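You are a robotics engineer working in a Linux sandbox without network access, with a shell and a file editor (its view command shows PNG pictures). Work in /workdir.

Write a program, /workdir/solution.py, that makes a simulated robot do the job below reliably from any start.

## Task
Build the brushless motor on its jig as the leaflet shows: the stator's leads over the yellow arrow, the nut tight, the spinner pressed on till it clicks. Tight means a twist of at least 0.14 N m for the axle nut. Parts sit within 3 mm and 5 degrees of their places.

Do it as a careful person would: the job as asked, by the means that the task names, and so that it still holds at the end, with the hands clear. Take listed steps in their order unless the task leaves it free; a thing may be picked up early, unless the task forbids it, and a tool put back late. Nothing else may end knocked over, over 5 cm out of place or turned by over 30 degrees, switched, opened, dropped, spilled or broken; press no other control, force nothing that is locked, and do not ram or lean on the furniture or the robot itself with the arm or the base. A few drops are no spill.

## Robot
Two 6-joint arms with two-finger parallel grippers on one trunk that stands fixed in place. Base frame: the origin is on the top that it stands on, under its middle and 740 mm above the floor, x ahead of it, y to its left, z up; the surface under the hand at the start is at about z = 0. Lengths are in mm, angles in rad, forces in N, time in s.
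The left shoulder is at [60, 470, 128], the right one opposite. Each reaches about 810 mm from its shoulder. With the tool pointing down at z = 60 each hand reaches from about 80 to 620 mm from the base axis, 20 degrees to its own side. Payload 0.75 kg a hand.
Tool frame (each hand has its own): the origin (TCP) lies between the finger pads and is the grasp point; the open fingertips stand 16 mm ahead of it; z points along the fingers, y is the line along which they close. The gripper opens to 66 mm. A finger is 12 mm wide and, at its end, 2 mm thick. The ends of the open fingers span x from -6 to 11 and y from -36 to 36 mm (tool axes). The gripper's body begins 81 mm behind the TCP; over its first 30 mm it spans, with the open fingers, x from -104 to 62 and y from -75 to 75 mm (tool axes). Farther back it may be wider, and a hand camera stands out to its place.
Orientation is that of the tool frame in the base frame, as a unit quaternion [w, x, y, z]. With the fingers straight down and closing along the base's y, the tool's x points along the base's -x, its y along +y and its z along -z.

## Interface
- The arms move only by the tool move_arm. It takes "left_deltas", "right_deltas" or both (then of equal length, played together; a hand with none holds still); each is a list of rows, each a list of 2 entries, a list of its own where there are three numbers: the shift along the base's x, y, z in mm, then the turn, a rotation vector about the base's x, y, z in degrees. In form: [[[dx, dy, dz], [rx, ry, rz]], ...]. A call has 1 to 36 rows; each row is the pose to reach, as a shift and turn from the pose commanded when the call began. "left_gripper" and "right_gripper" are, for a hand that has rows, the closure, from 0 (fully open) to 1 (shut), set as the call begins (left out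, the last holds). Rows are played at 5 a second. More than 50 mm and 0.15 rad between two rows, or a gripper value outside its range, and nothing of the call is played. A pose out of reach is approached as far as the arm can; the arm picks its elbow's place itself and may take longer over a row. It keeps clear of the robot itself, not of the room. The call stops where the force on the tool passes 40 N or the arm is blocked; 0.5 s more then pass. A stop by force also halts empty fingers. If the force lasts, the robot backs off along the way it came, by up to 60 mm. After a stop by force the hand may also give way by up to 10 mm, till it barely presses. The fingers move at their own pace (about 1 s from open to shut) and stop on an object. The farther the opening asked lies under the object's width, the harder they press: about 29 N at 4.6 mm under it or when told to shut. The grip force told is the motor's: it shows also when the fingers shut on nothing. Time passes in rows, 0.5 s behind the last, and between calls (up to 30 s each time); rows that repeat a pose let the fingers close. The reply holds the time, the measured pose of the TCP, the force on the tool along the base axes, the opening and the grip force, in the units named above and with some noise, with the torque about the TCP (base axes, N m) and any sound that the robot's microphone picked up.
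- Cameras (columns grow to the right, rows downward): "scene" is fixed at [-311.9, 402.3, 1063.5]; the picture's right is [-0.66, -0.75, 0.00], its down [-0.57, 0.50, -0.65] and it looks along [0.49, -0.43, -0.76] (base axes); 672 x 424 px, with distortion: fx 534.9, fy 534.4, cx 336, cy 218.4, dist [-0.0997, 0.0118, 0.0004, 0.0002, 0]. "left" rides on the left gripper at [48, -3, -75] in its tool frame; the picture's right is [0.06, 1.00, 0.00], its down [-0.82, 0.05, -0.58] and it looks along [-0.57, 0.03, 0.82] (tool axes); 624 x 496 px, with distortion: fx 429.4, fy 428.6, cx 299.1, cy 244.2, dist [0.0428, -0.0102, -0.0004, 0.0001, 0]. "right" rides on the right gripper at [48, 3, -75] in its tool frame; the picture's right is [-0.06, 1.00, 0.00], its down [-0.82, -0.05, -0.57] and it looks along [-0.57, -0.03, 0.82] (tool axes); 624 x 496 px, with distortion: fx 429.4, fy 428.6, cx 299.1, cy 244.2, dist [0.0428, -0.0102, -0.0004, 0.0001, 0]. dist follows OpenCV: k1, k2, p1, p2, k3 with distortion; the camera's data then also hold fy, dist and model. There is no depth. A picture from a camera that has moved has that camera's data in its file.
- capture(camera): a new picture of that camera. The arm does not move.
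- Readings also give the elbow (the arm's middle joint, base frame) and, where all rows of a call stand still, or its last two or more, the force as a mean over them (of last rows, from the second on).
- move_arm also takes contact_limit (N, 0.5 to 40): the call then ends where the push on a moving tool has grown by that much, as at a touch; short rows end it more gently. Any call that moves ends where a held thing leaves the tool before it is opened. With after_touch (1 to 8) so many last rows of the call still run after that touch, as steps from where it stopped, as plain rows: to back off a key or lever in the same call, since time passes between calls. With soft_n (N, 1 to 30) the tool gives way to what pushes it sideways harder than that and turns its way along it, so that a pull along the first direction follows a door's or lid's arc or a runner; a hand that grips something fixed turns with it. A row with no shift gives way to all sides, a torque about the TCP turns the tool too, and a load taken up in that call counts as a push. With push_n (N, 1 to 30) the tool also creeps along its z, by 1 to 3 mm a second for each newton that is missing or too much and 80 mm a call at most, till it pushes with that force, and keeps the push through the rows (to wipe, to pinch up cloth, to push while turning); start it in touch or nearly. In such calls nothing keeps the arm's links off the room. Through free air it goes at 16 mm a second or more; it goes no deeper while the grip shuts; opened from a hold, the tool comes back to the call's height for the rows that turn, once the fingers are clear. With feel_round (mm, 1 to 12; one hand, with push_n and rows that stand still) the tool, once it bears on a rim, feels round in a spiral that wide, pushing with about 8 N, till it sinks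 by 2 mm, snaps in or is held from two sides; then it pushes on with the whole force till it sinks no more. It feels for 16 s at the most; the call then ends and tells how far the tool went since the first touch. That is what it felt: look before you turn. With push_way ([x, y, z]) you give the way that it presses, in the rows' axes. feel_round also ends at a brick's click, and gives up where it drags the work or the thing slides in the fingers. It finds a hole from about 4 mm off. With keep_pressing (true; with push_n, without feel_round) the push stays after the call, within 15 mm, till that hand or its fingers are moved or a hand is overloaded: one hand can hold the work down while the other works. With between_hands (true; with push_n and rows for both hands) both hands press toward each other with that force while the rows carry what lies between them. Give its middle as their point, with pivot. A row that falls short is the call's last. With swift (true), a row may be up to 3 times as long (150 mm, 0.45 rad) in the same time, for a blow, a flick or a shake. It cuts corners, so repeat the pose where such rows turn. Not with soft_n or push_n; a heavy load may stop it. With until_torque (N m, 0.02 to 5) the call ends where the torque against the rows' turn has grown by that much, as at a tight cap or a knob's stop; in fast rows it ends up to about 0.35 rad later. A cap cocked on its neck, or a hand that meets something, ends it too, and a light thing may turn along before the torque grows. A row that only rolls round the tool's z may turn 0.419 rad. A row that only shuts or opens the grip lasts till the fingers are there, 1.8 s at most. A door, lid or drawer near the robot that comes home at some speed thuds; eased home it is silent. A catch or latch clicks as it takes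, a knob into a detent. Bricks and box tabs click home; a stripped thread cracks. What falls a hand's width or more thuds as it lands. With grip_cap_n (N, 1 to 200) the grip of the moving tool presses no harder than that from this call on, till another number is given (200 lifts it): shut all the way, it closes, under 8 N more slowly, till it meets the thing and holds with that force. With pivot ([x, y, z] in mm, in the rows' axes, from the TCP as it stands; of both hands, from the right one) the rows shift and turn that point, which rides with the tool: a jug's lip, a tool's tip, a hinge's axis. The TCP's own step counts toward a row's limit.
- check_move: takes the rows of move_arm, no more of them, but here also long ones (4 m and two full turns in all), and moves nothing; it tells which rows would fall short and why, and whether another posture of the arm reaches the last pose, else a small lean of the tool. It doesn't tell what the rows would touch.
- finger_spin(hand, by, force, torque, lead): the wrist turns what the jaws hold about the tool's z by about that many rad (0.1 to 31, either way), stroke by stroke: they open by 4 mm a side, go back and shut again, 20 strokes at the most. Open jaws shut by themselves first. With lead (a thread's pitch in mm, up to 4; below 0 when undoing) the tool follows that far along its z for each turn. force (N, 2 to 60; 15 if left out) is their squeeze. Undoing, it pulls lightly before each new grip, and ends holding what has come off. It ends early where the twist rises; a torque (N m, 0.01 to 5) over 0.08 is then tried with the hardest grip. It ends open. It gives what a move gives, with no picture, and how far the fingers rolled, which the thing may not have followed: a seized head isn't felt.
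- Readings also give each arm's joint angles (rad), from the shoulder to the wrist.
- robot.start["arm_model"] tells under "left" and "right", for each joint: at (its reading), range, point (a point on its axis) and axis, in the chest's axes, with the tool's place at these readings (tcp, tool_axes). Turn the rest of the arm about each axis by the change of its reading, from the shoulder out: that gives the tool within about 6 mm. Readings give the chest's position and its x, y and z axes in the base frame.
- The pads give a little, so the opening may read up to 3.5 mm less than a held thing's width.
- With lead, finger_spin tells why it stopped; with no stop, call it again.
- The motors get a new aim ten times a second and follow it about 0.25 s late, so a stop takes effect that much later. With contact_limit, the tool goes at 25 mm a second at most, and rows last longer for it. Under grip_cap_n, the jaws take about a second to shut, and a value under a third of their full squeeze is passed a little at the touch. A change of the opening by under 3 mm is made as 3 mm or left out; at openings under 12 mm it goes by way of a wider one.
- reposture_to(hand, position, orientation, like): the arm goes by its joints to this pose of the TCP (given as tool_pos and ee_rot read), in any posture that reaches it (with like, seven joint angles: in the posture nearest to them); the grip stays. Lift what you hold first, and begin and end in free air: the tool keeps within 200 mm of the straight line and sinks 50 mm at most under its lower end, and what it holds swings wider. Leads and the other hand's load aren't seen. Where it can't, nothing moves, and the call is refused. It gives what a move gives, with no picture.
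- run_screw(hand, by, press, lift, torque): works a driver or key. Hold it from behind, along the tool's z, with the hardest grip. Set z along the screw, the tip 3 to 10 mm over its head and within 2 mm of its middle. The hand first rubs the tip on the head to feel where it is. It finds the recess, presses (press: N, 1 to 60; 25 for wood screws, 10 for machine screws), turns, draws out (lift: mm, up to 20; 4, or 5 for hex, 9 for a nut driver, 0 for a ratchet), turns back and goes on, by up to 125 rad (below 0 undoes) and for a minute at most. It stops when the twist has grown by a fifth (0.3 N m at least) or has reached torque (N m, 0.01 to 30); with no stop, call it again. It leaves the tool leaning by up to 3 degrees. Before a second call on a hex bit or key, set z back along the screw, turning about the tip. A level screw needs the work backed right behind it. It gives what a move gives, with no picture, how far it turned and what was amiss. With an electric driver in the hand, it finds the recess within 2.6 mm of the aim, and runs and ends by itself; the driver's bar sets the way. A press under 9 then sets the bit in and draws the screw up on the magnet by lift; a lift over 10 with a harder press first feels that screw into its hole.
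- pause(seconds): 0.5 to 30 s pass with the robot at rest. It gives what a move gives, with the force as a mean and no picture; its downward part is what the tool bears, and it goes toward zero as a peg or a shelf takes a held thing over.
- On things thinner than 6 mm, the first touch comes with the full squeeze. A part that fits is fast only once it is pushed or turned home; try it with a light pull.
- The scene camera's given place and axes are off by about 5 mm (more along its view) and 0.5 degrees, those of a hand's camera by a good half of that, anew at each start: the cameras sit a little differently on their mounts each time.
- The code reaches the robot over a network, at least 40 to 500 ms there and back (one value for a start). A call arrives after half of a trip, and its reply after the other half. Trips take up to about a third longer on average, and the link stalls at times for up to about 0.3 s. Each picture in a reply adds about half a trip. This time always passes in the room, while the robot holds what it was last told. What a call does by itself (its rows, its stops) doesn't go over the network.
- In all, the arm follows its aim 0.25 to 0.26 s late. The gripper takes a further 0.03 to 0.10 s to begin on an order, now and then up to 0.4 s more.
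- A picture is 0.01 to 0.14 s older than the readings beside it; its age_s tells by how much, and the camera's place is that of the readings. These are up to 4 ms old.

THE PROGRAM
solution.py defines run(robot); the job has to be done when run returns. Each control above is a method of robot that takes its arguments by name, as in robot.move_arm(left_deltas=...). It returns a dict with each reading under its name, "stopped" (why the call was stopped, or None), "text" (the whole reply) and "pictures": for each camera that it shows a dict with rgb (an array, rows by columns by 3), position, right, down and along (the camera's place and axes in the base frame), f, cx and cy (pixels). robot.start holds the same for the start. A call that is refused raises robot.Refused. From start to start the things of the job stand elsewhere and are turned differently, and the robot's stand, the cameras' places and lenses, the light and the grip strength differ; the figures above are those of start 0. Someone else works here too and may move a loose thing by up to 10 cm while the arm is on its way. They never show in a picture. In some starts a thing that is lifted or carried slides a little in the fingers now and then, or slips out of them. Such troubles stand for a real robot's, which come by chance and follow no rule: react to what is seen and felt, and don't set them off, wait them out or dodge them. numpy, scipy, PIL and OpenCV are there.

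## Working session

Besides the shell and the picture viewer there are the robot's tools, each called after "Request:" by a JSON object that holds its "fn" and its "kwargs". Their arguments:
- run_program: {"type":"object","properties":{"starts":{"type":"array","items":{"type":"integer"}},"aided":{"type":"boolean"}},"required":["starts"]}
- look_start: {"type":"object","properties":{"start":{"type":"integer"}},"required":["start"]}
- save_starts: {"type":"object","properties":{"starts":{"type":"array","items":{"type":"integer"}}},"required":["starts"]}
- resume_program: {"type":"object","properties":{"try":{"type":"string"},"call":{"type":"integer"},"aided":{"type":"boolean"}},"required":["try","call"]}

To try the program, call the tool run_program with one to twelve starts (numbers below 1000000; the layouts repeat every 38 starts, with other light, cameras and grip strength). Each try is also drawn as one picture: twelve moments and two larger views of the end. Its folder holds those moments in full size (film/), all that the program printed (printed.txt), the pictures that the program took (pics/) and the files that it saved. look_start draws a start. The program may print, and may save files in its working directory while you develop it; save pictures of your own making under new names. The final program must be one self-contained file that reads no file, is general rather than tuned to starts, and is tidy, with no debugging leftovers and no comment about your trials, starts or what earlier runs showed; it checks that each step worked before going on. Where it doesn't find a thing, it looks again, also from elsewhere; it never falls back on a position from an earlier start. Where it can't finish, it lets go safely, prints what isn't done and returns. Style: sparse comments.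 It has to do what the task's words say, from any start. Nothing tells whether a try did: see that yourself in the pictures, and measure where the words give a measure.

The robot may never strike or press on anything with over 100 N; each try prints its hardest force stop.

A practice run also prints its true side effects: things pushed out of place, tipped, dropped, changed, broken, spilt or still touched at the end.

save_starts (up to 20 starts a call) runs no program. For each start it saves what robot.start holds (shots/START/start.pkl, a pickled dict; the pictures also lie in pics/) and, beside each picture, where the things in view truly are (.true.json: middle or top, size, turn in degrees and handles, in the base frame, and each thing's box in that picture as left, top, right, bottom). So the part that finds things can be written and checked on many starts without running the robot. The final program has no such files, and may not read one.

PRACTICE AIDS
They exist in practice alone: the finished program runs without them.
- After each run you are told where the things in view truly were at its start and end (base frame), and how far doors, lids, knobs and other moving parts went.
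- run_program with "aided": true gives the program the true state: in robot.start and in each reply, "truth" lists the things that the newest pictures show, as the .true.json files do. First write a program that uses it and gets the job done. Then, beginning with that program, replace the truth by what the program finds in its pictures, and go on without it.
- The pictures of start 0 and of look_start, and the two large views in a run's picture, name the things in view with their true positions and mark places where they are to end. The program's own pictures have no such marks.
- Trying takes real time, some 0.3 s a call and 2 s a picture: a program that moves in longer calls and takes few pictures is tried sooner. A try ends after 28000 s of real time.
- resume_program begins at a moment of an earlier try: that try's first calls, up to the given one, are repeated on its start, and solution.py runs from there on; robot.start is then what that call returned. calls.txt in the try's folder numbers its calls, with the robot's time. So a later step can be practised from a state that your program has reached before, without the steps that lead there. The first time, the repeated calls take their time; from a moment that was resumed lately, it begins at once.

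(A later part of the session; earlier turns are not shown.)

```bash
cd /workdir && cat src/65_moves.py src/70_job.py
```

```text
# ---------------------------------------------------------------- planning moves

HOVER = 36.0
PAD = 3.6  # The middle of the finger pads lies this far toward the camera from the tool's axis.


def within_reach(hand, T):
    """Joints for a pose, or for one a little nearer to or farther from the shoulder."""
    outward = unit((T[:3, 3] - hand.chain.shoulder) * [1, 1, 0])
    for change in (0, -15, 15, -35, 35, -70, 70, -120):
        q = hand.joints(shift(outward * change) @ T)
        if q is not None:
            return q
    return None


def twist(hand, tools):
    """How far the wrist has to roll for these tool poses."""
    outward = unit((tools[..., :3, 3] - hand.chain.shoulder) * [1, 1, 0])
    return np.arccos(np.clip((tools[..., :3, 1] * np.cross(Z, outward)).sum(-1), -1, 1))


def slant(tools):
    return np.arccos(np.clip(-tools[..., 2, 2], -1, 1))


def comfortable(hand, tools):
    return all(q is not None and hand.chain.at_ease(q) for q in map(hand.joints, tools))


def route(hand, room, goal, onward=()):
    """A clear path of joint poses to a goal, as low as it can be; None if there is none."""
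    balls = gripper_balls(round(hand.width))
    if hand.part:
        balls = np.concatenate([balls, load_balls(hand.part, hand.held)])
    now, end, beyond = hand.tool(), hand.joints(goal), [hand.joints(T) for T in onward]
    if any(q is None for q in [end, *beyond]):
        return None
    middle = pose(facing(0), [290, 0.5 * hand.chain.shoulder[1], 230])
    ways = [(height, []) for height in (0, 85, 118, 150, 200, 260)] + [(170, [middle])]
    for height, detour in ways[int(norm(goal[:2, 3] - now[:2, 3]) > 70):]:
        raised = [[shift(Z * (height - T[2, 3])) @ T] if T[2, 3] < height - 5 else [] for T in (now, goal)]
        stops = [hand.q, *(within_reach(hand, T) for T in raised[0] + detour + raised[1]), end]
        if any(q is None for q in stops):
            continue
        legs = list(zip(stops, stops[1:]))
        poses = np.array([now] + [hand.tool(q) for a, b in legs for q in hand.between(a, b, 10)])
        gaps = room.gaps(poses, balls)
        needed = [gaps[k] - 1 + 0.25 * norm(poses[:, :3, 3] - poses[k, :3, 3])[:, None] for k in (0, -1)]
        if (gaps >= np.minimum(12, np.minimum(*needed))).all():
            path = [q for a, b in legs for q in [a] + hand.between(a, b)][1:]
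            if hand.allowed(path + beyond):
                return path
    return None


def viewpoint(hand, target, turn, lean, distance):
    """The tool pose from which the camera sees a target just beyond the fingertips."""
    R = facing(azimuth(target - hand.chain.shoulder) + turn, lean)
    return pose(R, target - R @ (hand.seat[:3, 3] + distance * np.array([-0.45, 0, 0.893])))


def grasps(part, T):
    """Tool poses in the frame of a part at T that come from above, with a cost for each."""
    up = T[2, :3]
    if abs(up[2]) > 0.87:
        yaws, reach = np.radians(np.arange(5, 360, 10)), 3
    else:
        yaws = azimuth(up) + np.radians([0, 12, -12, 24, -24, 180, 168, 192, 156, 204])
        reach = 0.35 * part.radius
    found = []
    for yaw in yaws:
        for lean in np.radians(np.arange(-180, 180, 7.5)):
            R = facing(yaw, lean)
            if up @ R[:, 2] > -0.6 or up[2] > 0.87 and abs(lean) > 0.8:
                continue
            height = min(part.tips + 3 + 4 * abs(np.sin(lean)), part.height - 3 * (abs(lean) > 0.8))
            if up[2] < -0.87:
                height = min(height, part.height / 2)
            pad = np.array([0 if part is NUT and lean == 0 else PAD, 0, 16 - reach])
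            cost = 4 * np.arccos(min(1, -up @ R[:, 2])) ** 2 + 12 * (up @ R[:, 1]) ** 2
            found.append((pose(R, Z * height - R @ pad), cost + (part is STATOR and abs(R[0, 1]) > 0.8)))
    return np.array([G for G, _ in found]), np.array([cost for _, cost in found])


def spun(T, count=24):
    return np.array([T @ pose(rot(Z * 2 * np.pi * k / count)) for k in range(count)])


class OnAxle:
    """The poses in which a part can end on the axle."""

    def __init__(self, jig, part):
        poses = spun(jig @ shift(Z * part.seat))
        self.poses = poses[[len(poses) // 2]] if part is STATOR else poses
        self.rise = max(AXLE_TOP, NUT.seat + NUT.height * (part is SPINNER)) + 14 - part.seat
        self.steepest = 0.1 if part is NUT else 1.45 if part is SPINNER else 1.0

    def ends(self, held):
        return self.poses


class SetAside:
    """Poses in which a part can rest on free spots, standing or else lying."""
    rise, steepest = 30, 1.0

    def __init__(self, part, spots, lying):
        self.part, self.spots, self.lying = part, spots, lying

    def ends(self, held):
        if not self.lying:
            return np.concatenate([spun(spot, 8) for spot in self.spots])
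        up = unit(-inv(held)[:3, 2] * [1, 1, 0])
        laid = pose(np.array([Z, np.cross(up, Z), up]), Z * self.part.radius) @ shift(-self.part.middle)
        return self.spots @ laid


def best_place(hand, room, part, held, goal):
    """The cheapest of a goal's poses that the hand can take a part down to, and its cost."""
    places = goal.ends(held)
    places = places[slant(places @ inv(held)) < goal.steepest]
    tools = places @ inv(held)
    if len(tools):
        costs = room.crowding(shift(Z * 2.5) @ tools, gripper_balls(round(part.waist + 6)), [part])
        costs += 0.5 * twist(hand, tools) ** 2 + 4 * slant(tools) ** 2
        for k in np.argsort(costs)[:min(40, np.isfinite(costs).sum())]:
            if comfortable(hand, [shift(Z * up) @ tools[k] for up in (-3, goal.rise)]):
                return places[k], costs[k]
    return None, np.inf


def best_grasps(hand, room, part, T, goal):
    """Grasps that are clear and in reach at both ends, as (cost, grasp, opening), best first."""
    choices, base_costs = grasps(part, T)
    useful = [slant(goal.ends(inv(G))[:1] @ G)[0] < goal.steepest - 0.05 for G in choices]
    choices, base_costs = choices[useful], base_costs[useful]
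    tools, options, found = T @ choices, [], []
    for spare, extra in ((15, 0), (9, 1.5)) if len(tools) else ():
        opening = min(66, round(part.waist + spare))
        costs = base_costs + extra + 0.15 * twist(hand, tools) ** 2
        for back in (0, 15, HOVER):
            costs = costs + room.crowding(tools @ shift(-Z * back), gripper_balls(opening), [part]) / 2
        options += [(cost, G, opening) for cost, G in zip(costs, choices) if cost < np.inf]
    for cost, G, opening in sorted(options, key=lambda option: option[0]):
        if comfortable(hand, [T @ G, T @ G @ shift(-Z * HOVER), shift(Z * 30) @ T @ G]):
            cost += best_place(hand, room, part, inv(G), goal)[1]
            if cost < np.inf:
                found.append((cost, G, opening))
            if len(found) == 12:
                break
    return sorted(found, key=lambda option: option[0])


def free_spots(hand, room, part, lying):
    """Clear places on the table or a board that a hand can reach, and the right one take a part from."""
    width = {STATOR: 40, SPINNER: 32}.get(part, part.radius + 4)
    points = lattice((140, -540, 0), (500, 140, 0), 12)
    points[:, 2] = room.ground(points, width + 6)
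    points = points[np.isfinite(points[:, 2])]
    spots = np.array([shift(P) for P in points])
    ring = np.concatenate([arc(r, z, 10, ANY)[:, 0] for r in (width, width / 2, 1) for z in (6, 22)])
    gaps = room.gaps(spots, np.c_[ring, np.zeros(len(ring))], ["table", "boards", part]).min(1)
    far = np.maximum(norm(points[:, :2] - hand.chain.shoulder[:2]), norm(points[:, :2] - RIGHT_SHOULDER))
    costs = np.maximum(1 - gaps / 45, 0) * 3 + (np.maximum(abs(far - 400) - 90, 0) / 80) ** 2
    chosen = []
    for k in np.argsort(np.where(gaps > 8, costs, np.inf))[:(gaps > 8).sum()]:
        if all(norm(points[k] - spot[:3, 3]) > 45 for spot in chosen):
            chosen.append(spots[k])
        if len(chosen) == 5:
            break
    if not lying or not chosen:
        return np.array(chosen)
    spots = np.concatenate([spun(spot, 12) for spot in chosen])
    tools = spots @ pose(facing(np.pi, 0.75), Z * (part.radius + 12))
    near = norm((tools @ [0, 0, -200, 1])[:, :2] - RIGHT_SHOULDER)
    clear = room.gaps(tools, gripper_balls(round(part.waist + 15)), ["table", part]).min(1) > 4
    return spots[clear & (near > 230) & (near < 520)]


# ---------------------------------------------------------------- handling

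LOOSE, CLOSE = [6, 6, 6, 0.15, 0.15, 0.15], [2.5, 2.5, 2.5, 0.05, 0.05, 0.05]
PARKING = {"left": pose(facing(0), [330, 450, 260]), "right": pose(facing(0), [330, -450, 260])}
TURNS = (0, 0.7, -0.7, 1.5, -1.5, 2.3, -2.3)
NUT_START, NUT_PITCH, NUT_TORQUE = 85.0, 1.25, 0.2


def refit(picture, part, T, slack, reaches=(10, 7, 4, 3, 2, 2), start=None):
    if part in (NUT, COLLAR, SPACER):
        slack = [*slack[:3], 0.015, 0.015, 0]
    slack = slack if part is STATOR else [*slack[:5], 1e-3]
    return Fit([picture], part.shape, T, slack, reaches, start)


class Bench:
    """The two hands and what is known of the things round them."""

    def __init__(self, robot):
        self.robot = robot
        self.right, self.left = Hand(robot, "right"), Hand(robot, "left")
        self.room = Room()
        self.jig = None
        self.stack = []
        self.loose = {}

    def set_jig(self, T):
        self.jig = T
        self.room.solids["jig"] = [Solid(T, (-50, -60, 0), (50, 60, JIG_TOP)), cylinder(T, 42, 0, 26),
                                   cylinder(T, 5, 0, AXLE_TOP)]

    def set_part(self, part, T):
        self.loose[part], self.room.solids[part] = T, part_solids(part, T)

    def travel(self, hand, goal, onward=()):
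        """Goes to a pose by a clear way; tells whether there was one."""
        path = route(hand, self.room, goal, onward)
        done = path is not None and hand.follow(path)
        say("travel", hand.side, goal[:3, 3], path and len(path), done, hand.tool()[:3, 3] - goal[:3, 3], hand.reply["stopped"]) #dev
        if hand.part and hand.width < hand.part.waist - 8:
            raise Trouble(f"the {hand.part.name} slipped out of the hand")
        return done

    def view(self, hand, target, wishes):
        """A picture of a target from the first of some (turn, lean, distance) that can be reached."""
        for wish in wishes:
            T = viewpoint(hand, target, *wish)
            sight = np.linspace(apply(T, hand.seat[:3, 3]), target, 12)[:-3]
            if (hand.joints(T) is not None and self.room.gaps(T, gripper_balls(66)).min() > 15
                    and self.room.gaps(np.eye(4), np.c_[sight, np.zeros(9)], ["jig"]).min() > 5
                    and self.travel(hand, T)):
                return hand.look()
        return None

    def calibrate(self, hand):
        """Learns an arm's flaws by looking at the jig from several sides."""
        if hand is self.right:
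            views = [[(turn, lean, distance)] for turn, lean, distance in [
                (0, 0, 320), (0, -0.3, 215), (1.2, 0.1, 210), (2.3, -0.1, 210), (0, 0.1, 205),
                (-1.2, 0.1, 210), (-2.3, -0.1, 210), (-0.6, -0.2, 270), (0.5, 0.45, 230)]]
        else:
            views = [[(turn, lean + more, distance + 150 * more) for more in np.arange(0, 0.65, 0.1)]
                     for turn, lean, distance in [(0, 0.1, 340), (0.35, 0.3, 290), (-0.35, 0.3, 290),
                                                  (0, 0.5, 260), (0, 0.2, 250)]]
        pictures = []
        for wishes in views:
            picture = self.view(hand, apply(self.jig, Z * 35), wishes)
            if picture is None:
                continue
            pictures.append(picture)
            if len(pictures) == 1:
                hand.find_fingers(pictures)
                picture.pose = hand.camera(picture.q)
            guess = self.jig
            if len(hand.sights) < 3:
                guess = spot_jig(picture, self.jig[:3, 3], 60, azimuth(self.jig[:3, 0]) + np.arange(-2, 3) * 0.07)[0]
            fit = Fit([picture], jig_shape(self.stack), guess, [30, 30, 30, 0.1, 0.1, 0.1], (10, 7, 5, 3, 2, 2))
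            say("cal", hand.side, fit.hits, fit.quality, offset(self.jig, fit.pose) * DEG) #dev
            if fit.quality > 0.55 and fit.hits > 40:
                hand.learn(picture, self.jig, fit)
        if len(hand.sights) < 2 or not hand.find_fingers(pictures):
            raise Trouble(f"the {hand.side} arm could not take its bearings from the jig")
        hand.learn()
        say("flaws", hand.flaws[:12] * 1000, hand.flaws[12:15], hand.flaws[15:18] * 1000, hand.flaws[18:], offset(hand.mount, hand.seat) * DEG, hand.bias) #dev

    def take(self, hand, part, options):
        """Grips a loose part by the first grasp that the arm can get to, and lifts it."""
        T = self.loose[part]
        for _, grasp, opening in options:
            hand.grip(opening)
            if self.travel(hand, T @ grasp @ shift(-Z * HOVER), [T @ grasp]):
                break
        else:
            raise Trouble(f"there is no way to the {part.name}")
        for slack, back in ((LOOSE, 5), (CLOSE, 0)):
            fit = refit(hand.look(), part, T, slack)
            say("take", part.name, fit.hits, fit.quality, offset(T, fit.pose) * DEG, "truth", truth(part, fit.pose)) #dev
            if fit.quality < 0.5:
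                raise Trouble(f"the {part.name} is not where it was")
            T = fit.pose
            if back:
                hand.slide(T @ grasp @ shift(-Z * back))
        ok = hand.settle(T @ grasp, 0.9, 0.9, 0.025, (PAD, 0, 13))
        say("settled", ok, offset(T @ grasp, hand.tool()) * DEG, hand.force) #dev
        hand.grip(0)
        say("gripped", hand.width, hand.reply[hand.side + "_grasp_force"], offset(T @ grasp, hand.tool()) * DEG, hand.force) #dev
        hand.part, hand.held = part, inv(hand.tool()) @ T
        del self.room.solids[part]
        hand.slide(shift(Z * 28) @ hand.tool())
        self.check_hold(hand, hand.look())

    def check_hold(self, hand, picture):
        """Sees how the part now sits between the fingers."""
        part, tool = hand.part, hand.tool()
        if hand.width < part.waist - 8:
            raise Trouble(f"the {part.name} is not in the hand")
        fit = refit(picture, part, tool @ hand.held, [3, 3, 3, 0.08, 0.08, 0.08])
        say("hold", part.name, hand.width, fit.hits, fit.quality, offset(hand.held, inv(tool) @ fit.pose) * DEG, "truth", truth(part, fit.pose)) #dev
        if fit.quality < 0.5:
            raise Trouble(f"the {part.name} has turned in the hand")
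        hand.held = inv(tool) @ fit.pose

    def sight_jig(self, picture, part=None, T=None):
        """The jig's pose as this picture has it, leaving out what a part at T covers."""
        view = copy.copy(picture)
        view.free = picture.free.copy()
        if part:
            view.hide(view.project(np.concatenate([arc(part.radius + 1, z, 16, ANY)[:, 0] for z in (0, part.height)]), T))
        fit = Fit([view], jig_shape(self.stack), self.jig, [1.5, 1.5, 1, 0.004, 0.004, 0.006], (7, 5, 3, 2, 2))
        say("jig", fit.hits, fit.quality, offset(self.jig, fit.pose) * DEG) #dev
        return fit.pose if fit.quality > 0.5 and fit.hits > 20 else self.jig

    def bring(self, hand, goal):
        """Carries the held part to above the best of a goal's poses, and gives that pose."""
        place, _ = best_place(hand, self.room, hand.part, hand.held, goal)
        if place is None or not self.travel(hand, shift(Z * goal.rise) @ place @ inv(hand.held), [place @ inv(hand.held)]):
            raise Trouble(f"there is no way to take the {hand.part.name} down")
        return place

    def line_up(self, hand, place, height):
        """Brings the held part to a height over its place on the axle; gives the place as last seen."""
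        on_jig = inv(self.jig) @ place
        for _ in range(5):
            picture = hand.look()
            self.check_hold(hand, picture)
            place = self.sight_jig(picture, hand.part, hand.tool() @ hand.held) @ on_jig
            over = shift(Z * height) @ place
            miss = offset(over, hand.tool() @ hand.held)
            say("miss", miss * DEG) #dev
            if norm(miss[:2]) < 0.9 and abs(miss[2]) < 2 and norm(miss[3:5]) < 0.03 and abs(miss[5]) < 0.035:
                break
            if norm(miss[:3]) > 5 or norm(miss[3:]) > 0.06:
                hand.slide(over @ inv(hand.held), 4)
            hand.settle(over @ inv(hand.held), 0.6, 1.3, 0.015, hand.held[:3, 3])
        return place

    def lower(self, hand, place, beyond=1.0):
        """Takes the held part straight down to its place, or till it bears on something."""
        def height():
            return (hand.tool() @ hand.held - place)[2, 3]

        aim = height()
        while aim > -beyond:
            aim = max(aim - (7 if aim > 10 else 3.5), -beyond)
            free = hand.slide(shift(Z * aim) @ place @ inv(hand.held), 3)
            say("down", aim, free, offset(place, hand.tool() @ hand.held) * DEG, hand.force, hand.width, hand.reply["stopped"]) #dev
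            if not free or hand.force[2] > 9 and height() > aim + 1.5:
                break
        return height()

    def release(self, hand, rise):
        part, T = hand.part, hand.tool() @ hand.held
        hand.grip(min(66, part.waist + 14))
        hand.part = hand.held = None
        self.set_part(part, T)
        hand.slide(shift(Z * rise) @ hand.tool())

    def set_aside(self, hand, goal):
        self.lower(hand, self.bring(hand, goal), 6)
        self.release(hand, 40)

    def fetch(self, part):
        """Takes a part in the right hand, shifting it first if it lies badly."""
        goal = OnAxle(self.jig, part)
        for _ in range(4):
            T = self.locate(part)
            options = best_grasps(self.right, self.room, part, T, goal)
            say("grasps", [(round(float(c), 1), round(float(np.degrees(slant(T @ g)))), o) for c, g, o in options]) #dev
            if options:
                return self.take(self.right, part, options)
            self.shift_part(part)
        raise Trouble(f"the {part.name} cannot be taken")

    def shift_part(self, part):
        """Moves a part to where the right hand can take it well."""
        for hand in (self.right, self.left):
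            for lying in (False, True):
                spots = free_spots(hand, self.room, part, lying)
                goal = SetAside(part, spots, lying)
                options = best_grasps(hand, self.room, part, self.loose[part], goal) if len(spots) else []
                say("shift", hand.side, lying, len(spots), [(round(float(c), 1), round(float(np.degrees(slant(self.loose[part] @ g)))), o) for c, g, o in options]) #dev
                if not options:
                    continue
                if hand is self.left:
                    self.park(self.right)
                    if not hand.sights:
                        self.calibrate(hand)
                self.take(hand, part, options)
                self.set_aside(hand, goal)
                if hand is self.left:
                    self.park(hand)
                return
        raise Trouble(f"neither hand can take the {part.name} where it lies")

    def park(self, hand):
        hand.grip(66)
        if not self.travel(hand, PARKING[hand.side]):
            raise Trouble(f"the {hand.side} arm cannot get out of the way")

    def survey(self):
        """Pictures of the whole working area."""
        pictures = []
        for k, x in enumerate((130, 270, 410, 540)):
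            for y in (-520, -345, -170, 5, 180)[::-1 if k % 2 else 1]:
                wishes = [(turn, lean, 340) for turn in (0, 0.8, -0.8, 1.7, -1.7) for lean in (-0.15, 0.05, 0.25, 0.45)]
                pictures.append(self.view(self.right, np.array([x, y, 10.0]), wishes))
        return [picture for picture in pictures if picture]

    def thread_on(self, part):
        """Lowers the held part over the axle and lets go of it there."""
        hand, goal = self.right, OnAxle(self.jig, part)
        stop = NUT_START - NUT.seat if part is NUT else 0
        place = self.line_up(hand, self.bring(hand, goal), goal.rise - 10)
        gap = self.lower(hand, shift(Z * stop) @ place)
        self.check_hold(hand, hand.look())
        say("at seat", gap, offset(self.jig, hand.tool() @ hand.held) * DEG) #dev
        if part is NUT:
            self.tighten()
        self.release(hand, 25 if part is not SPINNER else 60)

    def tighten(self):
        hand = self.right
        for _ in range(6):
            hand.note(self.robot.finger_spin(hand="right", by=12, force=15, torque=NUT_TORQUE, lead=NUT_PITCH))
            hand.aim = hand.q + hand.lag.mean(0)
            say("spin", hand.reply["fingers rolled"], hand.reply["stopped"], offset(self.jig, hand.tool() @ hand.held) * DEG) #dev
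            if hand.reply["stopped"]:
                break

    def press_home(self):
        hand = self.right
        T = self.loose[SPINNER]
        hand.grip(24)
        tool = self.jig @ pose(facing(azimuth(self.jig[:3, 3] - hand.chain.shoulder)), Z * (T[2, 3] + 42))
        tool = tool @ shift([-PAD, 0, -16])
        self.travel(hand, shift(Z * 22) @ tool)
        hand.look()
        hand.settle(shift(Z * 6) @ tool, 0.6, 1.5, 0.02)
        hand.look()
        for depth in range(-3, 30, 2):
            free = hand.follow([hand.joints(shift(-Z * depth) @ tool)])
            say("press", depth, free, offset(tool, hand.tool()) * DEG, hand.force, hand.width, hand.reply["stopped"], [k for k in hand.reply if not k.startswith(("left", "right"))]) #dev
            hand.look() #dev
            say(SPY.truth and [t for t in SPY.truth if "spinner" in t["name"]]) #dev
            if not free or hand.force[2] > 34:
                break
        hand.slide(shift(Z * 30) @ tool)
```

```bash
cd /workdir && cat devlog.py d4.py d5.py ds.py fv.py o1.py r1.py tab.py; ls runs; nproc
```

```text
import pickle as _pk, time as _tm, traceback as _tb
DEG=np.array([1,1,1,57.3,57.3,57.3])
NAMES={'stator':'wound stator','lower bearing':'ball bearing','upper bearing':'ball bearing','spacer':'brass spacer','rotor bell':'rotor bell','collar':'axle collar','nut':'axle nut','spinner':'spinner cap'}
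SPY=None
class Spy:
    def __init__(s,robot):
        global SPY; SPY=s
        s._r=robot; s.start=robot.start; s.Refused=robot.Refused; s.log=[]; s.truth=robot.start.get('truth'); s.n=0; s.f=open('dev.txt','w'); s.fits=[]; s.shots=[]
    def __getattr__(s,name):
        fn=getattr(s._r,name)
        def call(**kw):
            o=fn(**kw); s.n+=1
            if 'truth' in o: s.truth=o['truth']
            s.log.append((s.n,name,kw,{k:(v if k!='pictures' else {c:{a:(b if a!='rgb' else cv2.imencode('.png',b)[1]) for a,b in p.items()} for c,p in v.items()}) for k,v in o.items()}))
            for k in o:
                if 'sound' in k or 'heard' in k: say('SOUND',k,o[k])
            return o
        return call
    def save(s,**extra): _pk.dump(dict(start=dict(s.start),log=s.log,fits=s.fits,shots=s.shots,**extra),open('log.pkl','wb'))
def say(*a):
    if SPY is None: return
    with np.printoptions(suppress=True,precision=1,floatmode='fixed',linewidth=200): print(f'[{SPY.n}]',*[round(float(x),2) if isinstance(x,float) else x for x in a],file=SPY.f,flush=True)
def truth(part,T):
    if SPY is None or not SPY.truth: return ''
    c=apply(T,part.middle+(X*11 if part is STATOR else 0)); ts=[t for t in SPY.truth if t['name']==NAMES[part.name]]
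    if not ts: return None
    t=min(ts,key=lambda t:norm(c-t['centre'])); return f"{(c-t['centre']).round(1)} T{np.degrees(tilt(T)):.0f}/{t['tilt']}"
_look=Hand.look
def _look2(h):
    p=_look(h); p.n=SPY.n; p.side=h.side; SPY.shots.append((SPY.n,h.side,p.pose.copy(),h.width,h.seat.copy(),p.q.copy())); return p
Hand.look=_look2
_fit=Fit.__init__
def _fit2(f,pictures,shape,*a,**k):
    _fit(f,pictures,shape,*a,**k); p=pictures[0]
    if SPY is not None and hasattr(p,'n'): SPY.fits.append((p.n,getattr(shape,'__name__',''),p.project(shape(apply(inv(f.pose),p.eye))[:,0],f.pose).astype(np.float32),f.hits,f.quality,f.pose))
Fit.__init__=_fit2
def true_pose(part,t):
    c=np.array(t['centre']); a=np.radians(t['yaw'])
    if part is SPINNER and t['tilt']>45:
        n=heading(a)*np.sin(np.radians(t['tilt']))+Z*np.cos(np.radians(t['tilt'])); return pose(swing(Z,n),c-n*25.5)
    if part is STATOR: return pose(rot(Z*(a-np.pi/2)),c-heading(a-np.pi/2)*11-Z*9)
    return shift(c-part.middle)
def room_from_truth(b,T):
    for t in T:
        U=pose(rot(Z*np.radians(t['yaw'])),[*t['centre'][:2],0])
        if 'board' in t['name']: b.room.add_board(U)
        if 'leaflet' in t['name']: b.room.solids['leaflet']=[Solid(U@shift([0,-98,0])@pose(rot(-X*.45)),(-210,0,0),(210,100,300))]
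        if 'jig' in t['name']:
            b.set_jig(shift([*t['centre'][:2],0])); b.room.solids['walls']=[Solid(b.jig,(-2000,-900,0),(2000,-480,2000)),Solid(b.jig,(400,-2000,0),(900,2000,2000))]
    for part in PARTS:
        ts=sorted([t for t in T if t['name']==NAMES[part.name]],key=lambda t:t['centre'][1])
        if len(ts)>(part is UPPER_BEARING): b.set_part(part,true_pose(part,ts[int(part is UPPER_BEARING)]))
def _locate(b,part):
    R=b.right; R.grip(66)
    for _ in range(3):
        T=b.loose[part]
        p=b.view(R,apply(T,part.middle),[(t,l,d) for d in(190,240,300) for l in(0,.25,.5) for t in TURNS])
        ts=[t for t in SPY.truth if t['name']==NAMES[part.name]]
        if not ts: b.survey(); ts=[t for l in SPY.log[-60:] for t in l[3].get('truth',[]) if t['name']==NAMES[part.name]]
        T1=true_pose(part,min(ts,key=lambda t:norm(t['centre']-T[:3,3])))
        if norm(T1[:3,3]-T[:3,3])<10: break
        say('moved',T[:3,3],T1[:3,3]); b.set_part(part,T1)
    f=Fit([p],part.shape,T1,[6,6,6,.2,.2,.2 if part is STATOR else .001],(12,10,7,4,3,2,2)) if part in(STATOR,BELL,SPINNER) else refit(p,part,T1,LOOSE)
    say('locate',part.name,f.hits,f.quality,truth(part,f.pose)); b.set_part(part,f.pose); return f.pose
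Bench.locate=_locate
def job(r):
    b=Bench(r); room_from_truth(b,r.truth); R=b.right
    b.park(b.left); b.park(R); r.capture(camera='scene'); b.calibrate(R); n0=r.n; b.survey(); r.extra['survey']=(n0,r.n)
    seen={(t['name'],t['centre'][0]//8,t['centre'][1]//8):t for l in r.log[n0:] for t in l[3].get('truth',[])}
    one={}
    for t in seen.values():
        if not any(u['name']==t['name'] and norm(np.subtract(u['centre'],t['centre']))<20 for u in one.values()): one[len(one)]=t
    b.room=Room(); room_from_truth(b,list(one.values())); r.extra['things']=list(one.values())
    if ONLY_SURVEY: return
    for part in PARTS:
        say('=====',part.name); b.fetch(part); b.thread_on(part)
        p=R.look(); f=refit(p,part,b.loose[part],CLOSE); say('after',f.quality,offset(b.jig,f.pose)*DEG,[t for t in r.truth if t['name']==NAMES[part.name]])
        if part is SPINNER: b.loose[part]=f.pose; b.press_home(); R.grip(66); b.view(R,apply(b.jig,Z*80),[(0,.5,200)]); break
        seat=part.seat; b.stack.append((part.radius,seat,seat+part.height) if part is not BELL else (28.3,seat,seat+20))
        if part is BELL: b.stack.append((16.5,seat+20,seat+41))
        del b.room.solids[part]; b.room.solids['jig']+=part_solids(part,b.jig@shift(Z*seat)@pose(rot(Z*np.pi)))
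    b.park(R)
ONLY_SURVEY=False
def run(robot):
    r=Spy(robot); r.extra={}; t0=_tm.time()
    try: job(r)
    except Exception: say(_tb.format_exc())
    say('time',_tm.time()-t0,_tm.process_time()); r.save(**r.extra)
import glob,pickle
exec(''.join(open(f).read() for f in sorted(glob.glob('/workdir/src/*.py'))))
from mont import mont
np.set_printoptions(suppress=True,precision=2,linewidth=200)
class FR:
    def __init__(s,st): s.start=st
def load(run):
    d=pickle.load(open(f'/workdir/runs/{run}/log.pkl','rb')); H={}
    for side in('left','right'):
        h=Hand(FR(d['start']),side); h.flaws,h.seat=d['flaws'][side][:2]; H[side]=h
    out=[]
    for tag,side,i,q,w in d['pics']:
        p=Picture(d['log'][i][3]['pictures'][side]); p.q=q; p.pose=H[side].camera(q); p.tag=tag; p.side=side; p.width=w; p.hand=H[side]; p.n=i+1; p.run=run
        p.truth=[l[3]['truth'] for l in d['log'][:i+2] if 'truth' in l[3]][-1]; p.truth0=d['start']['truth']; out.append(p)
    return out,H,d
def bgr(p,gain=1): return np.clip(p.rgb[...,::-1]*gain,0,255).astype(np.uint8)
def crop(p,c,r,sc,pts=(),gain=1,label=None):
    M=np.array([[sc,0,sc*(r-c[0])],[0,sc,sc*(r-c[1])]],float)
    im=cv2.warpAffine(bgr(p,gain),M,(int(2*r*sc),)*2,flags=cv2.INTER_CUBIC)
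    for k,P in enumerate(pts):
        for u in np.reshape(P,(-1,2)):
            u=(u-c+r)*sc; cv2.circle(im,(int(round(u[0])),int(round(u[1]))),1,[(0,255,0),(255,0,255),(255,255,0),(0,0,255)][k%4],-1)
    if label: cv2.putText(im,label,(3,14),0,.5,(0,255,255),1)
    return im
def show(ims,cols): cv2.imwrite('/workdir/pics/m.png',mont(ims,cols))
def shots(run,lo=0,hi=10**9):
    """Pictures (with calibrated pose and finger mask) of a run, by call number."""
    d=pickle.load(open(f'/workdir/runs/{run}/log.pkl','rb')); L={l[0]:l for l in d['log']}; out=[]
    if lo=='survey': lo,hi=d['survey']
    for n,side,P,w,seat,q in d['shots']:
        if lo<=n<=hi:
            data=dict(L[n][3]['pictures'][side]); data['rgb']=cv2.imdecode(data['rgb'],1); p=Picture(data); p.pose=P; p.n=n; p.side=side; p.seat=seat; p.width=w; p.run=run
            corners=np.array([[8.7,0,16],[-1.4,0,16],[8.7,1.5,16],[-12.5,0,-50],[20,20,-35],[20,70,-35],[-12.5,70,-50]])+Y*w/2
            for s in(-1,1): p.hide(p.lens(apply(inv(seat),corners*[1,s,1])))
            p.truth=([l[3]['truth'] for l in d['log'] if l[0]<=n and 'truth' in l[3]] or [None])[-1]; out.append(p)
    return out,d
def scene_of(d,k=0):
    data=dict([l[3]['pictures']['scene'] for l in d['log'] if 'scene' in l[3].get('pictures',{})][k]); data['rgb']=cv2.imdecode(data['rgb'],1); return Picture(data)
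import sys,pickle,glob,cv2,numpy as np
from mont import mont
# fv.py cols scale run:n[:x0,y0,x1,y1] ...
cols,sc=int(sys.argv[1]),float(sys.argv[2]); ims=[]; L={}; run=None
for a in sys.argv[3:]:
    f=a.split(':')
    if '_' in f[0]: run=f.pop(0)
    n=int(f[0])
    if run not in L: L[run]=pickle.load(open(f'runs/{run}/log.pkl','rb'))
    n,_,_,o=[l for l in L[run]['log'] if l[0]<=n and l[1]=='capture'][-1]
    im=cv2.imdecode(list(o['pictures'].values())[0]['rgb'],1)[...,::-1]; box=[int(x) for x in f[1].split(',')] if len(f)>1 else [0,0,im.shape[1],im.shape[0]]
    im=im[box[1]:box[3],box[0]:box[2]]; g=min(2,125/np.percentile(im,75)); im=cv2.resize(np.clip(im*max(g,1.),0,255).astype(np.uint8),None,fx=sc,fy=sc,interpolation=cv2.INTER_CUBIC if sc>1 else cv2.INTER_AREA)
    last={}
    for m,name,pts,hits,q,T in L[run]['fits']:
        if m==n and (name not in last or hits>=last[name][1]): last[name]=(pts,hits,q)
    for k,(name,(pts,hits,q)) in enumerate(last.items()):
        for u in (pts-box[:2]+.5)*sc-.5:
            if abs(u).max()<3000: cv2.circle(im,(int(round(u[0])),int(round(u[1]))),1,[(0,255,0),(255,0,255),(255,255,0)][k%3],-1)
    cv2.putText(im,f"{run[-8:]} {n} "+' '.join(f'{k[:4]} {v[2]:.2f}' for k,v in last.items()),(3,14),0,.5,(0,255,255),1); ims.append(im)
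cv2.imwrite('pics/m.png',mont(ims,cols))
from ds import *
import json,time,sys
exec(open('devlog.py').read()); exec(open('d4.py').read())
for s in map(int,sys.argv[1:]) if sys.argv[1:] else range(38):
    T={}
    for c in ['scene','left','right']:
        for t in json.load(open(f'shots/{s}/pics/000_{c}.true.json'))['things']: T[(t['name'],tuple(t['centre']))]=t
    b=Bench(FR(pickle.load(open(f'shots/{s}/start.pkl','rb')))); room_from_truth(b,list(T.values())); out=[]; t0=time.time()
    for part in PARTS:
        if part not in b.loose: continue
        T=b.loose[part]; o=best_grasps(b.right,b.room,part,T,OnAxle(b.jig,part)); txt=''
        if o: txt=f"{o[0][0]:.1f}/{np.degrees(slant(T@o[0][1])):.0f}"
        if not o or o[0][0]>5:
            for h in(b.right,b.left):
                for lying in(False,True)[:1+(part is SPINNER)]:
                    sp=free_spots(h,b.room,part,lying); o=best_grasps(h,b.room,part,T,SetAside(part,sp,lying)) if len(sp) else []
                    if o: txt+=f" [{h.side[0]}{'L' if lying else ''} {o[0][0]:.1f}/{np.degrees(slant(T@o[0][1])):.0f}]"
        out.append(part.name[:3]+' '+(txt or 'NONE')); del b.room.solids[part]; b.room.solids['jig']+=part_solids(part,b.jig@shift(Z*part.seat)@pose(rot(Z*np.pi)))
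    print(s,'; '.join(out),f'{time.time()-t0:.0f}s',flush=True)
# re-fit logged part fits with the present code and compare with the truth
from ds import *
import sys,collections
exec(open('devlog.py').read().split('_look=Hand.look')[0])
SH={'stator_shape':STATOR,'bearing_shape':LOWER_BEARING,'spacer_shape':SPACER,'bell_shape':BELL,'collar_shape':COLLAR,'nut_shape':NUT,'spinner_shape':SPINNER}
R=collections.defaultdict(list)
for run in sys.argv[1:]:
    P,d=shots(run); P={p.n:p for p in P}
    for n,name,pts,hits,q,T in d['fits']:
        if name in SH and q>.6:
            part=SH[name]; p=P[n]; ts=[t for t in p.truth if t['name']==NAMES[part.name]]
            if not ts or part is SPINNER: continue
            f=Fit([p],part.shape,T,[10,10,10,.015,.015,.02],(3,2,2,2))
            c=apply(f.pose,part.middle+(X*11 if part is STATOR else 0)); t=min(ts,key=lambda t:norm(c-t['centre'])); c0=apply(T,part.middle+(X*11 if part is STATOR else 0))
            if norm(c-t['centre'])<8: R[name,run].append((c[2]-t['centre'][2],c0[2]-t['centre'][2],norm(c[:2]-t['centre'][:2]),norm(c0[:2]-t['centre'][:2]),f.quality,norm(p.eye-c)))
for k in sorted(R): a=np.array(R[k]); print(k,len(a),a.mean(0),a[:,:2].std(0))
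import json,pickle
for s in range(38):
    T={}
    seen=[]
    for c in ['scene','left','right']:
        for t in json.load(open(f'shots/{s}/pics/000_{c}.true.json'))['things']:
            k=(t['name'],tuple(t['centre']))
            T[k]=t
    d=pickle.load(open(f'shots/{s}/start.pkl','rb'))
    print('---',s,d['left_tool_pos'],d['right_tool_pos'],d['pictures']['scene']['position'], d['chest position'])
    print('; '.join(f"{t['name'].replace('parts board','B')} {[int(x) for x in t['centre']]} y{t['yaw']:.0f}"+(f" T{t['tilt']}" if t['tilt'] else '') for k,t in T.items()))
002_start1
004_start0
005_start0
005_start14
006_start0
006_start14
007_start1
008_start1
008_start2
008_start7
008_start9
009_start11
009_start13
009_start33
009_start36
010_start13
010_start33
011_start11
011_start13
011_start36
011_start49
012_start1
012_start11
012_start35
012_start9
2
```

View /workdir/start0/pics/000_scene.png

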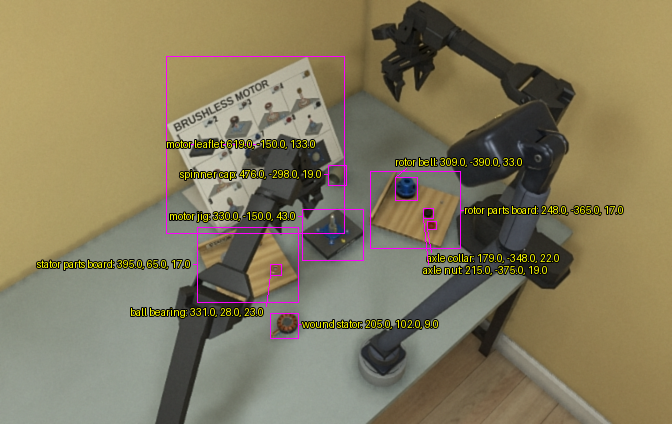

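```bash
cd /workdir && python3 tab.py | grep -v '^---' | sed 's/motor //g; s/ball //g; s/wound //; s/brass //; s/rotor bell/bell/; s/axle //g; s/ cap//' | awk '{print NR-1, $0}'
```

```text
0 stator [205, 102, 9] y179; bearing [353, 131, 23] y-102; bearing [331, 28, 23] y-102; spacer [423, 8, 24] y-102; bell [309, -390, 33] y-103; collar [179, -348, 22] y-65; nut [215, -375, 19] y170; spinner [476, -298, 19] y-69 T91; stator B [395, 65, 17] y-102; jig [330, -150, 43] y-90; rotor B [248, -365, 17] y-65; leaflet [619, -150, 133] y-90
1 stator [109, 65, 9] y-124; bearing [175, 86, 23] y-60; bearing [228, -5, 23] y-60; spacer [310, 42, 24] y-60; bell [317, -317, 33] y-52; collar [266, -345, 22] y-62; nut [456, -87, 7] y-19; spinner [385, -423, 31] y-63 T91; stator B [250, 66, 17] y-60; jig [330, -150, 43] y-90; rotor B [335, -359, 17] y-62; leaflet [610, -137, 133] y-89
2 stator [419, 135, 23] y-25 T26; bearing [302, 140, 23] y-109; bearing [268, 40, 23] y-109; spacer [358, 10, 24] y-109; bell [199, -287, 21] y-154; collar [272, -282, 22] y-86; nut [345, -476, 7] y-159; spinner [444, -428, 19] y14 T91; rotor B [330, -323, 17] y-86; jig [330, -150, 43] y-90; leaflet [593, -103, 133] y-91
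3 stator [226, 51, 9] y175; bearing [348, 119, 23] y-106; bearing [320, 18, 23] y-106; spacer [411, -8, 24] y-106; bell [278, -457, 27] y-97 T14; collar [296, -295, 22] y-90; nut [241, -341, 7] y129; spinner [444, -183, 19] y147 T91; rotor B [350, -340, 17] y-90; jig [330, -150, 43] y-90; leaflet [619, -150, 133] y-90
4 stator [274, 162, 9] y77; bearing [339, 106, 23] y-98; bearing [325, 2, 23] y-98; spacer [419, -11, 24] y-98; bell [456, -132, 21] y-11; collar [253, -337, 22] y-71; nut [134, -159, 7] y-61; spinner [280, -415, 32] y105 T87; stator B [386, 44, 17] y-98; jig [330, -150, 43] y-90; rotor B [319, -362, 17] y-71; leaflet [613, -102, 133] y-89
5 stator [214, -98, 9] y148; bearing [304, 5, 23] y-99; spacer [398, -9, 24] y-99; bell [401, -254, 33] y178; collar [297, -292, 22] y-93; nut [480, -422, 7] y-97; spinner [209, -274, 19] y167 T91; rotor B [349, -340, 17] y-93; jig [330, -150, 43] y-90
6 stator [319, 120, 17] y-51 T14; bearing [195, 143, 23] y-124; bearing [136, 56, 23] y-124; spacer [215, 3, 24] y-124; bell [383, -384, 33] y-100; collar [330, -281, 22] y-93; nut [245, -272, 7] y-5; spinner [264, -472, 19] y24 T91; stator B [209, 67, 17] y-124; jig [330, -150, 43] y-90; rotor B [383, -329, 17] y-93; leaflet [605, -137, 133] y-91
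7 stator [176, 51, 14] y-154 T16; bearing [259, 135, 23] y-99; bearing [243, 31, 23] y-99; spacer [337, 17, 24] y-99; bell [205, -90, 21] y-9; collar [317, -285, 22] y-84; nut [421, -276, 19] y20; spinner [222, -214, 19] y-146 T91; stator B [305, 72, 17] y-99; jig [330, -150, 43] y-90; rotor B [376, -325, 17] y-84; leaflet [600, -150, 133] y-91
8 bearing [279, 88, 23] y-91; bearing [278, -17, 23] y-91; spacer [373, -18, 24] y-91; bell [433, -474, 21] y-85; collar [323, -278, 22] y-95; nut [158, -179, 7] y-153; spinner [435, -367, 31] y-48 T91; rotor B [374, -327, 17] y-95; jig [330, -150, 43] y-90
9 stator [305, 150, 18] y-77 T27; bearing [251, 91, 23] y-75; bearing [278, -10, 23] y-75; spacer [370, 14, 24] y-75; bell [267, -388, 27] y-77 T15; collar [333, -338, 22] y-93; nut [185, -106, 7] y37; spinner [460, -159, 19] y95 T91; stator B [319, 52, 17] y-75; jig [330, -150, 43] y-90; rotor B [386, -385, 17] y-93; leaflet [612, -136, 133] y-92
10 stator [305, 163, 9] y-76; bearing [268, 99, 23] y-97; bearing [256, -6, 23] y-97; spacer [350, -17, 24] y-97; bell [465, -337, 21] y93; collar [284, -283, 22] y-89; nut [339, -481, 7] y173; spinner [447, -152, 19] y-173 T91; stator B [316, 37, 17] y-97; jig [330, -150, 43] y-90; rotor B [339, -327, 17] y-89; leaflet [619, -150, 133] y-90
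11 stator [216, -142, 9] y-73; bearing [261, 91, 23] y-72; bearing [293, -9, 23] y-72; spacer [383, 19, 24] y-72; bell [200, -379, 21] y63; collar [322, -337, 22] y-95; nut [400, -254, 7] y-173; spinner [294, -505, 19] y61 T91; stator B [330, 55, 17] y-72; jig [330, -150, 43] y-90; rotor B [373, -386, 17] y-95; leaflet [610, -203, 133] y-91
12 stator [180, -51, 9] y126; bearing [292, 117, 23] y-102; bearing [271, 14, 23] y-102; spacer [363, -6, 24] y-102; bell [377, -482, 21] y-117; collar [317, -320, 22] y-85; nut [59, -256, 7] y119; spinner [424, -115, 19] y32 T91; rotor B [376, -360, 17] y-85; jig [330, -150, 43] y-90; leaflet [599, -194, 133] y-88
13 stator [146, 32, 9] y46; bearing [222, 93, 23] y-95; bearing [214, -12, 23] y-95; spacer [308, -20, 24] y-95; bell [198, -250, 21] y-166; collar [290, -280, 22] y-91; nut [467, -89, 7] y-27; spinner [417, -481, 19] y127 T91; stator B [273, 33, 17] y-95; rotor B [345, -325, 17] y-91; jig [330, -150, 43] y-90; leaflet [617, -237, 133] y-90
14 stator [120, -155, 9] y-112; bearing [157, 43, 23] y-71; bearing [192, -56, 23] y-71; spacer [282, -25, 24] y-71; bell [361, -219, 21] y30; collar [240, -382, 22] y-83; nut [141, -240, 7] y-27; spinner [192, -480, 20] y-158 T123; rotor B [300, -420, 17] y-83; jig [230, -200, 43] y-90; leaflet [519, -200, 133] y-90
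15 stator [395, 37, 21] y171; bearing [266, 57, 23] y-79; bearing [286, -46, 23] y-79; spacer [379, -29, 24] y-79; bell [210, -420, 21] y-178; collar [295, -345, 22] y-90; nut [541, -391, 7] y88; spinner [324, -523, 19] y-103 T91; stator B [330, 13, 17] y-79; rotor B [350, -390, 17] y-90; jig [330, -200, 43] y-90; leaflet [585, -141, 133] y-96
16 stator [105, 39, 9] y32; bearing [154, 116, 23] y-78; bearing [175, 13, 23] y-78; spacer [268, 32, 24] y-78; bell [151, -268, 21] y84; collar [245, -295, 22] y-90; nut [453, -389, 7] y-172; spinner [378, -92, 19] y-101 T91; rotor B [300, -340, 17] y-90; jig [280, -150, 43] y-90; leaflet [560, -92, 133] y-90
17 stator [292, 188, 9] y-129; bearing [147, 96, 23] y-83; bearing [160, -8, 23] y-83; spacer [254, 4, 24] y-83; bell [106, -211, 21] y-14; collar [210, -288, 22] y-92; nut [135, -321, 7] y-164; spinner [330, -111, 19] y-116 T91; rotor B [264, -335, 17] y-92; leaflet [514, -190, 133] y-89; jig [230, -150, 43] y-90
18 stator [223, 74, 9] y154; bearing [202, -19, 23] y-87; bearing [208, -124, 23] y-87; spacer [302, -118, 24] y-87; bell [161, -239, 21] y23; collar [277, -374, 22] y-91; nut [346, -382, 19] y-17; spinner [237, -573, 19] y-51 T91; rotor B [331, -420, 17] y-91; leaflet [546, -290, 133] y-90; jig [280, -250, 43] y-90
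19 stator [270, 92, 9] y88; bearing [319, 34, 23] y-84; bearing [329, -71, 23] y-84; spacer [424, -62, 24] y-84; bell [224, -417, 27] y-101 T14; collar [293, -363, 22] y-93; nut [343, -405, 19] y131; spinner [204, -213, 19] y58 T91; stator B [379, -16, 17] y-84; rotor B [345, -411, 17] y-93; jig [330, -200, 43] y-90; leaflet [597, -196, 133] y-90
20 stator [103, 65, 9] y3; bearing [228, 129, 23] y-98; bearing [214, 25, 23] y-98; spacer [308, 11, 24] y-98; bell [328, -293, 33] y46; collar [255, -312, 22] y-91; nut [354, -225, 7] y-23; spinner [231, -391, 31] y-154 T91; rotor B [309, -359, 17] y-91; leaflet [519, -150, 133] y-90; jig [230, -150, 43] y-90
21 stator [188, 78, 9] y-100; bearing [311, 130, 23] y-88; bearing [314, 25, 23] y-88; spacer [409, 28, 24] y-88; bell [207, -363, 21] y-85; collar [294, -279, 22] y-90; nut [393, -455, 7] y-74; spinner [331, -400, 30] y85 T90; stator B [368, 77, 17] y-88; jig [330, -150, 43] y-90; rotor B [349, -324, 17] y-90; leaflet [592, -131, 133] y-88
22 stator [440, -94, 9] y-114; bearing [309, 125, 23] y-103; bearing [286, 23, 23] y-103; spacer [378, 2, 24] y-103; bell [349, -405, 33] y-47; collar [289, -323, 22] y-97; nut [581, -378, 7] y-18; spinner [458, -373, 19] y74 T91; stator B [350, 59, 17] y-103; rotor B [338, -375, 17] y-97; jig [330, -150, 43] y-90; leaflet [604, -117, 133] y-89
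23 stator [423, 143, 9] y98; bearing [311, 42, 23] y-73; bearing [341, -59, 23] y-73; spacer [432, -31, 24] y-73; bell [442, -504, 33] y-106; collar [349, -367, 22] y-94; nut [242, -364, 7] y-23; spinner [198, -226, 19] y53 T91; jig [330, -200, 43] y-90; rotor B [400, -415, 17] y-94; leaflet [619, -200, 133] y-90
24 stator [416, 78, 9] y23; bearing [237, 81, 23] y-89; bearing [238, -24, 23] y-89; spacer [333, -23, 24] y-89; bell [150, -49, 21] y11; collar [223, -278, 22] y-98; nut [181, -350, 19] y95; spinner [340, -336, 31] y81 T95; rotor B [272, -330, 17] y-98; jig [280, -150, 43] y-90; leaflet [569, -150, 133] y-90
25 stator [149, 65, 15] y-44 T17; bearing [269, 138, 23] y-122; bearing [213, 50, 23] y-122; spacer [293, -1, 24] y-122; bell [443, -175, 21] y-67; collar [324, -335, 22] y-82; nut [444, -433, 19] y-102; spinner [219, -211, 19] y160 T91; stator B [286, 62, 17] y-122; jig [330, -150, 43] y-90; rotor B [385, -372, 17] y-82; leaflet [610, -172, 133] y-89
26 stator [352, 168, 17] y-49 T17; bearing [262, 131, 23] y-97; bearing [250, 26, 23] y-97; spacer [344, 15, 24] y-97; bell [199, -293, 21] y77; collar [327, -276, 22] y-91; nut [200, -169, 7] y-117; spinner [330, -479, 19] y134 T91; stator B [310, 69, 17] y-97; jig [330, -150, 43] y-90; rotor B [381, -322, 17] y-91; leaflet [607, -150, 133] y-88
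27 stator [184, 158, 16] y85 T17; bearing [191, 104, 23] y-89; bearing [193, -1, 23] y-89; spacer [288, 0, 24] y-89; bell [320, -265, 33] y-47; collar [214, -301, 22] y-81; nut [267, -397, 19] y112; spinner [230, -487, 19] y-69 T91; stator B [247, 50, 17] y-89; jig [230, -150, 43] y-90; rotor B [275, -337, 17] y-81; leaflet [506, -137, 133] y-87
28 stator [336, 102, 21] y65; bearing [233, 101, 23] y-101; bearing [213, -2, 23] y-101; spacer [306, -20, 24] y-101; bell [224, -211, 21] y-156; collar [308, -336, 22] y-80; nut [382, -438, 19] y142; spinner [216, -310, 19] y-97 T91; stator B [276, 37, 17] y-101; jig [330, -150, 43] y-90; rotor B [370, -371, 17] y-80; leaflet [593, -143, 133] y-90
29 stator [352, 116, 9] y-115; bearing [309, 72, 23] y-115; bearing [264, -24, 23] y-115; spacer [351, -64, 24] y-115; bell [365, -528, 26] y179 T13; collar [228, -372, 22] y-86; nut [218, -290, 7] y104; spinner [211, -197, 19] y-115 T91; rotor B [286, -413, 17] y-86; jig [330, -200, 43] y-90; leaflet [601, -196, 133] y-93
30 stator [429, 97, 9] y5; bearing [262, 167, 23] y-109; bearing [227, 68, 23] y-109; spacer [317, 36, 24] y-109; bell [198, -69, 21] y-10; collar [295, -305, 22] y-121; nut [305, -57, 7] y-32; spinner [261, -406, 31] y33 T91; stator B [296, 97, 17] y-109; jig [330, -150, 43] y-90; leaflet [564, -174, 133] y-91; rotor B [320, -372, 17] y-121
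31 stator [205, -1, 9] y122; bearing [254, 111, 23] y-73; bearing [286, 11, 23] y-73; spacer [376, 40, 24] y-73; bell [204, -342, 21] y84; collar [295, -295, 22] y-90; nut [376, -284, 19] y158; spinner [244, -475, 19] y73 T91; rotor B [350, -340, 17] y-90; jig [330, -150, 43] y-90; leaflet [582, -60, 133] y-94
32 stator [463, -73, 9] y164; bearing [294, 93, 23] y-85; bearing [303, -12, 23] y-85; spacer [397, -4, 24] y-85; bell [215, -164, 21] y-147; collar [227, -295, 22] y-86; nut [299, -395, 19] y140; spinner [111, -266, 19] y-171 T91; rotor B [285, -335, 17] y-86; jig [330, -150, 43] y-90; leaflet [617, -159, 133] y-90
33 stator [127, 21, 9] y-143; bearing [176, 86, 23] y-71; bearing [211, -13, 23] y-71; spacer [300, 19, 24] y-71; bell [422, -260, 33] y-108; collar [323, -292, 22] y-89; nut [440, -185, 7] y-126; spinner [387, -379, 31] y-68 T91; stator B [246, 52, 17] y-71; jig [330, -150, 43] y-90; rotor B [379, -336, 17] y-89; leaflet [607, -193, 133] y-91
34 stator [285, 213, 9] y-133; bearing [199, 142, 23] y-88; bearing [203, 37, 23] y-88; spacer [298, 41, 24] y-88; bell [249, -486, 21] y160; collar [249, -296, 22] y-84; nut [317, -271, 19] y155; spinner [426, -354, 19] y92 T91; rotor B [308, -336, 17] y-84; jig [280, -150, 43] y-90; leaflet [563, -143, 133] y-89
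35 stator [416, 119, 21] y-151; bearing [319, 161, 23] y-125; bearing [259, 74, 23] y-125; spacer [337, 20, 24] y-125; bell [235, -472, 27] y-15 T14; collar [272, -338, 22] y-76; nut [241, -146, 7] y-53; spinner [326, -433, 31] y19 T91; jig [330, -150, 43] y-90; rotor B [336, -368, 17] y-76; leaflet [600, -186, 133] y-86; stator B [333, 84, 17] y-125
36 stator [161, -119, 9] y52; bearing [271, 47, 23] y-99; bearing [254, -57, 23] y-99; spacer [347, -72, 24] y-99; bell [416, -218, 21] y-93; collar [302, -354, 22] y-126; nut [180, -246, 7] y27; spinner [212, -506, 19] y-91 T91; rotor B [320, -423, 17] y-126; leaflet [565, -194, 133] y-90; jig [280, -200, 43] y-90
37 stator [337, 102, 23] y85 T5; bearing [249, 109, 23] y-61; bearing [299, 17, 23] y-61; spacer [383, 63, 24] y-61; bell [201, -86, 21] y79; collar [304, -287, 22] y-97; nut [76, -289, 7] y178; spinner [441, -90, 19] y-9 T91; rotor B [354, -338, 17] y-97; leaflet [597, -173, 133] y-90; stator B [323, 88, 17] y-61; jig [330, -150, 43] y-90
```

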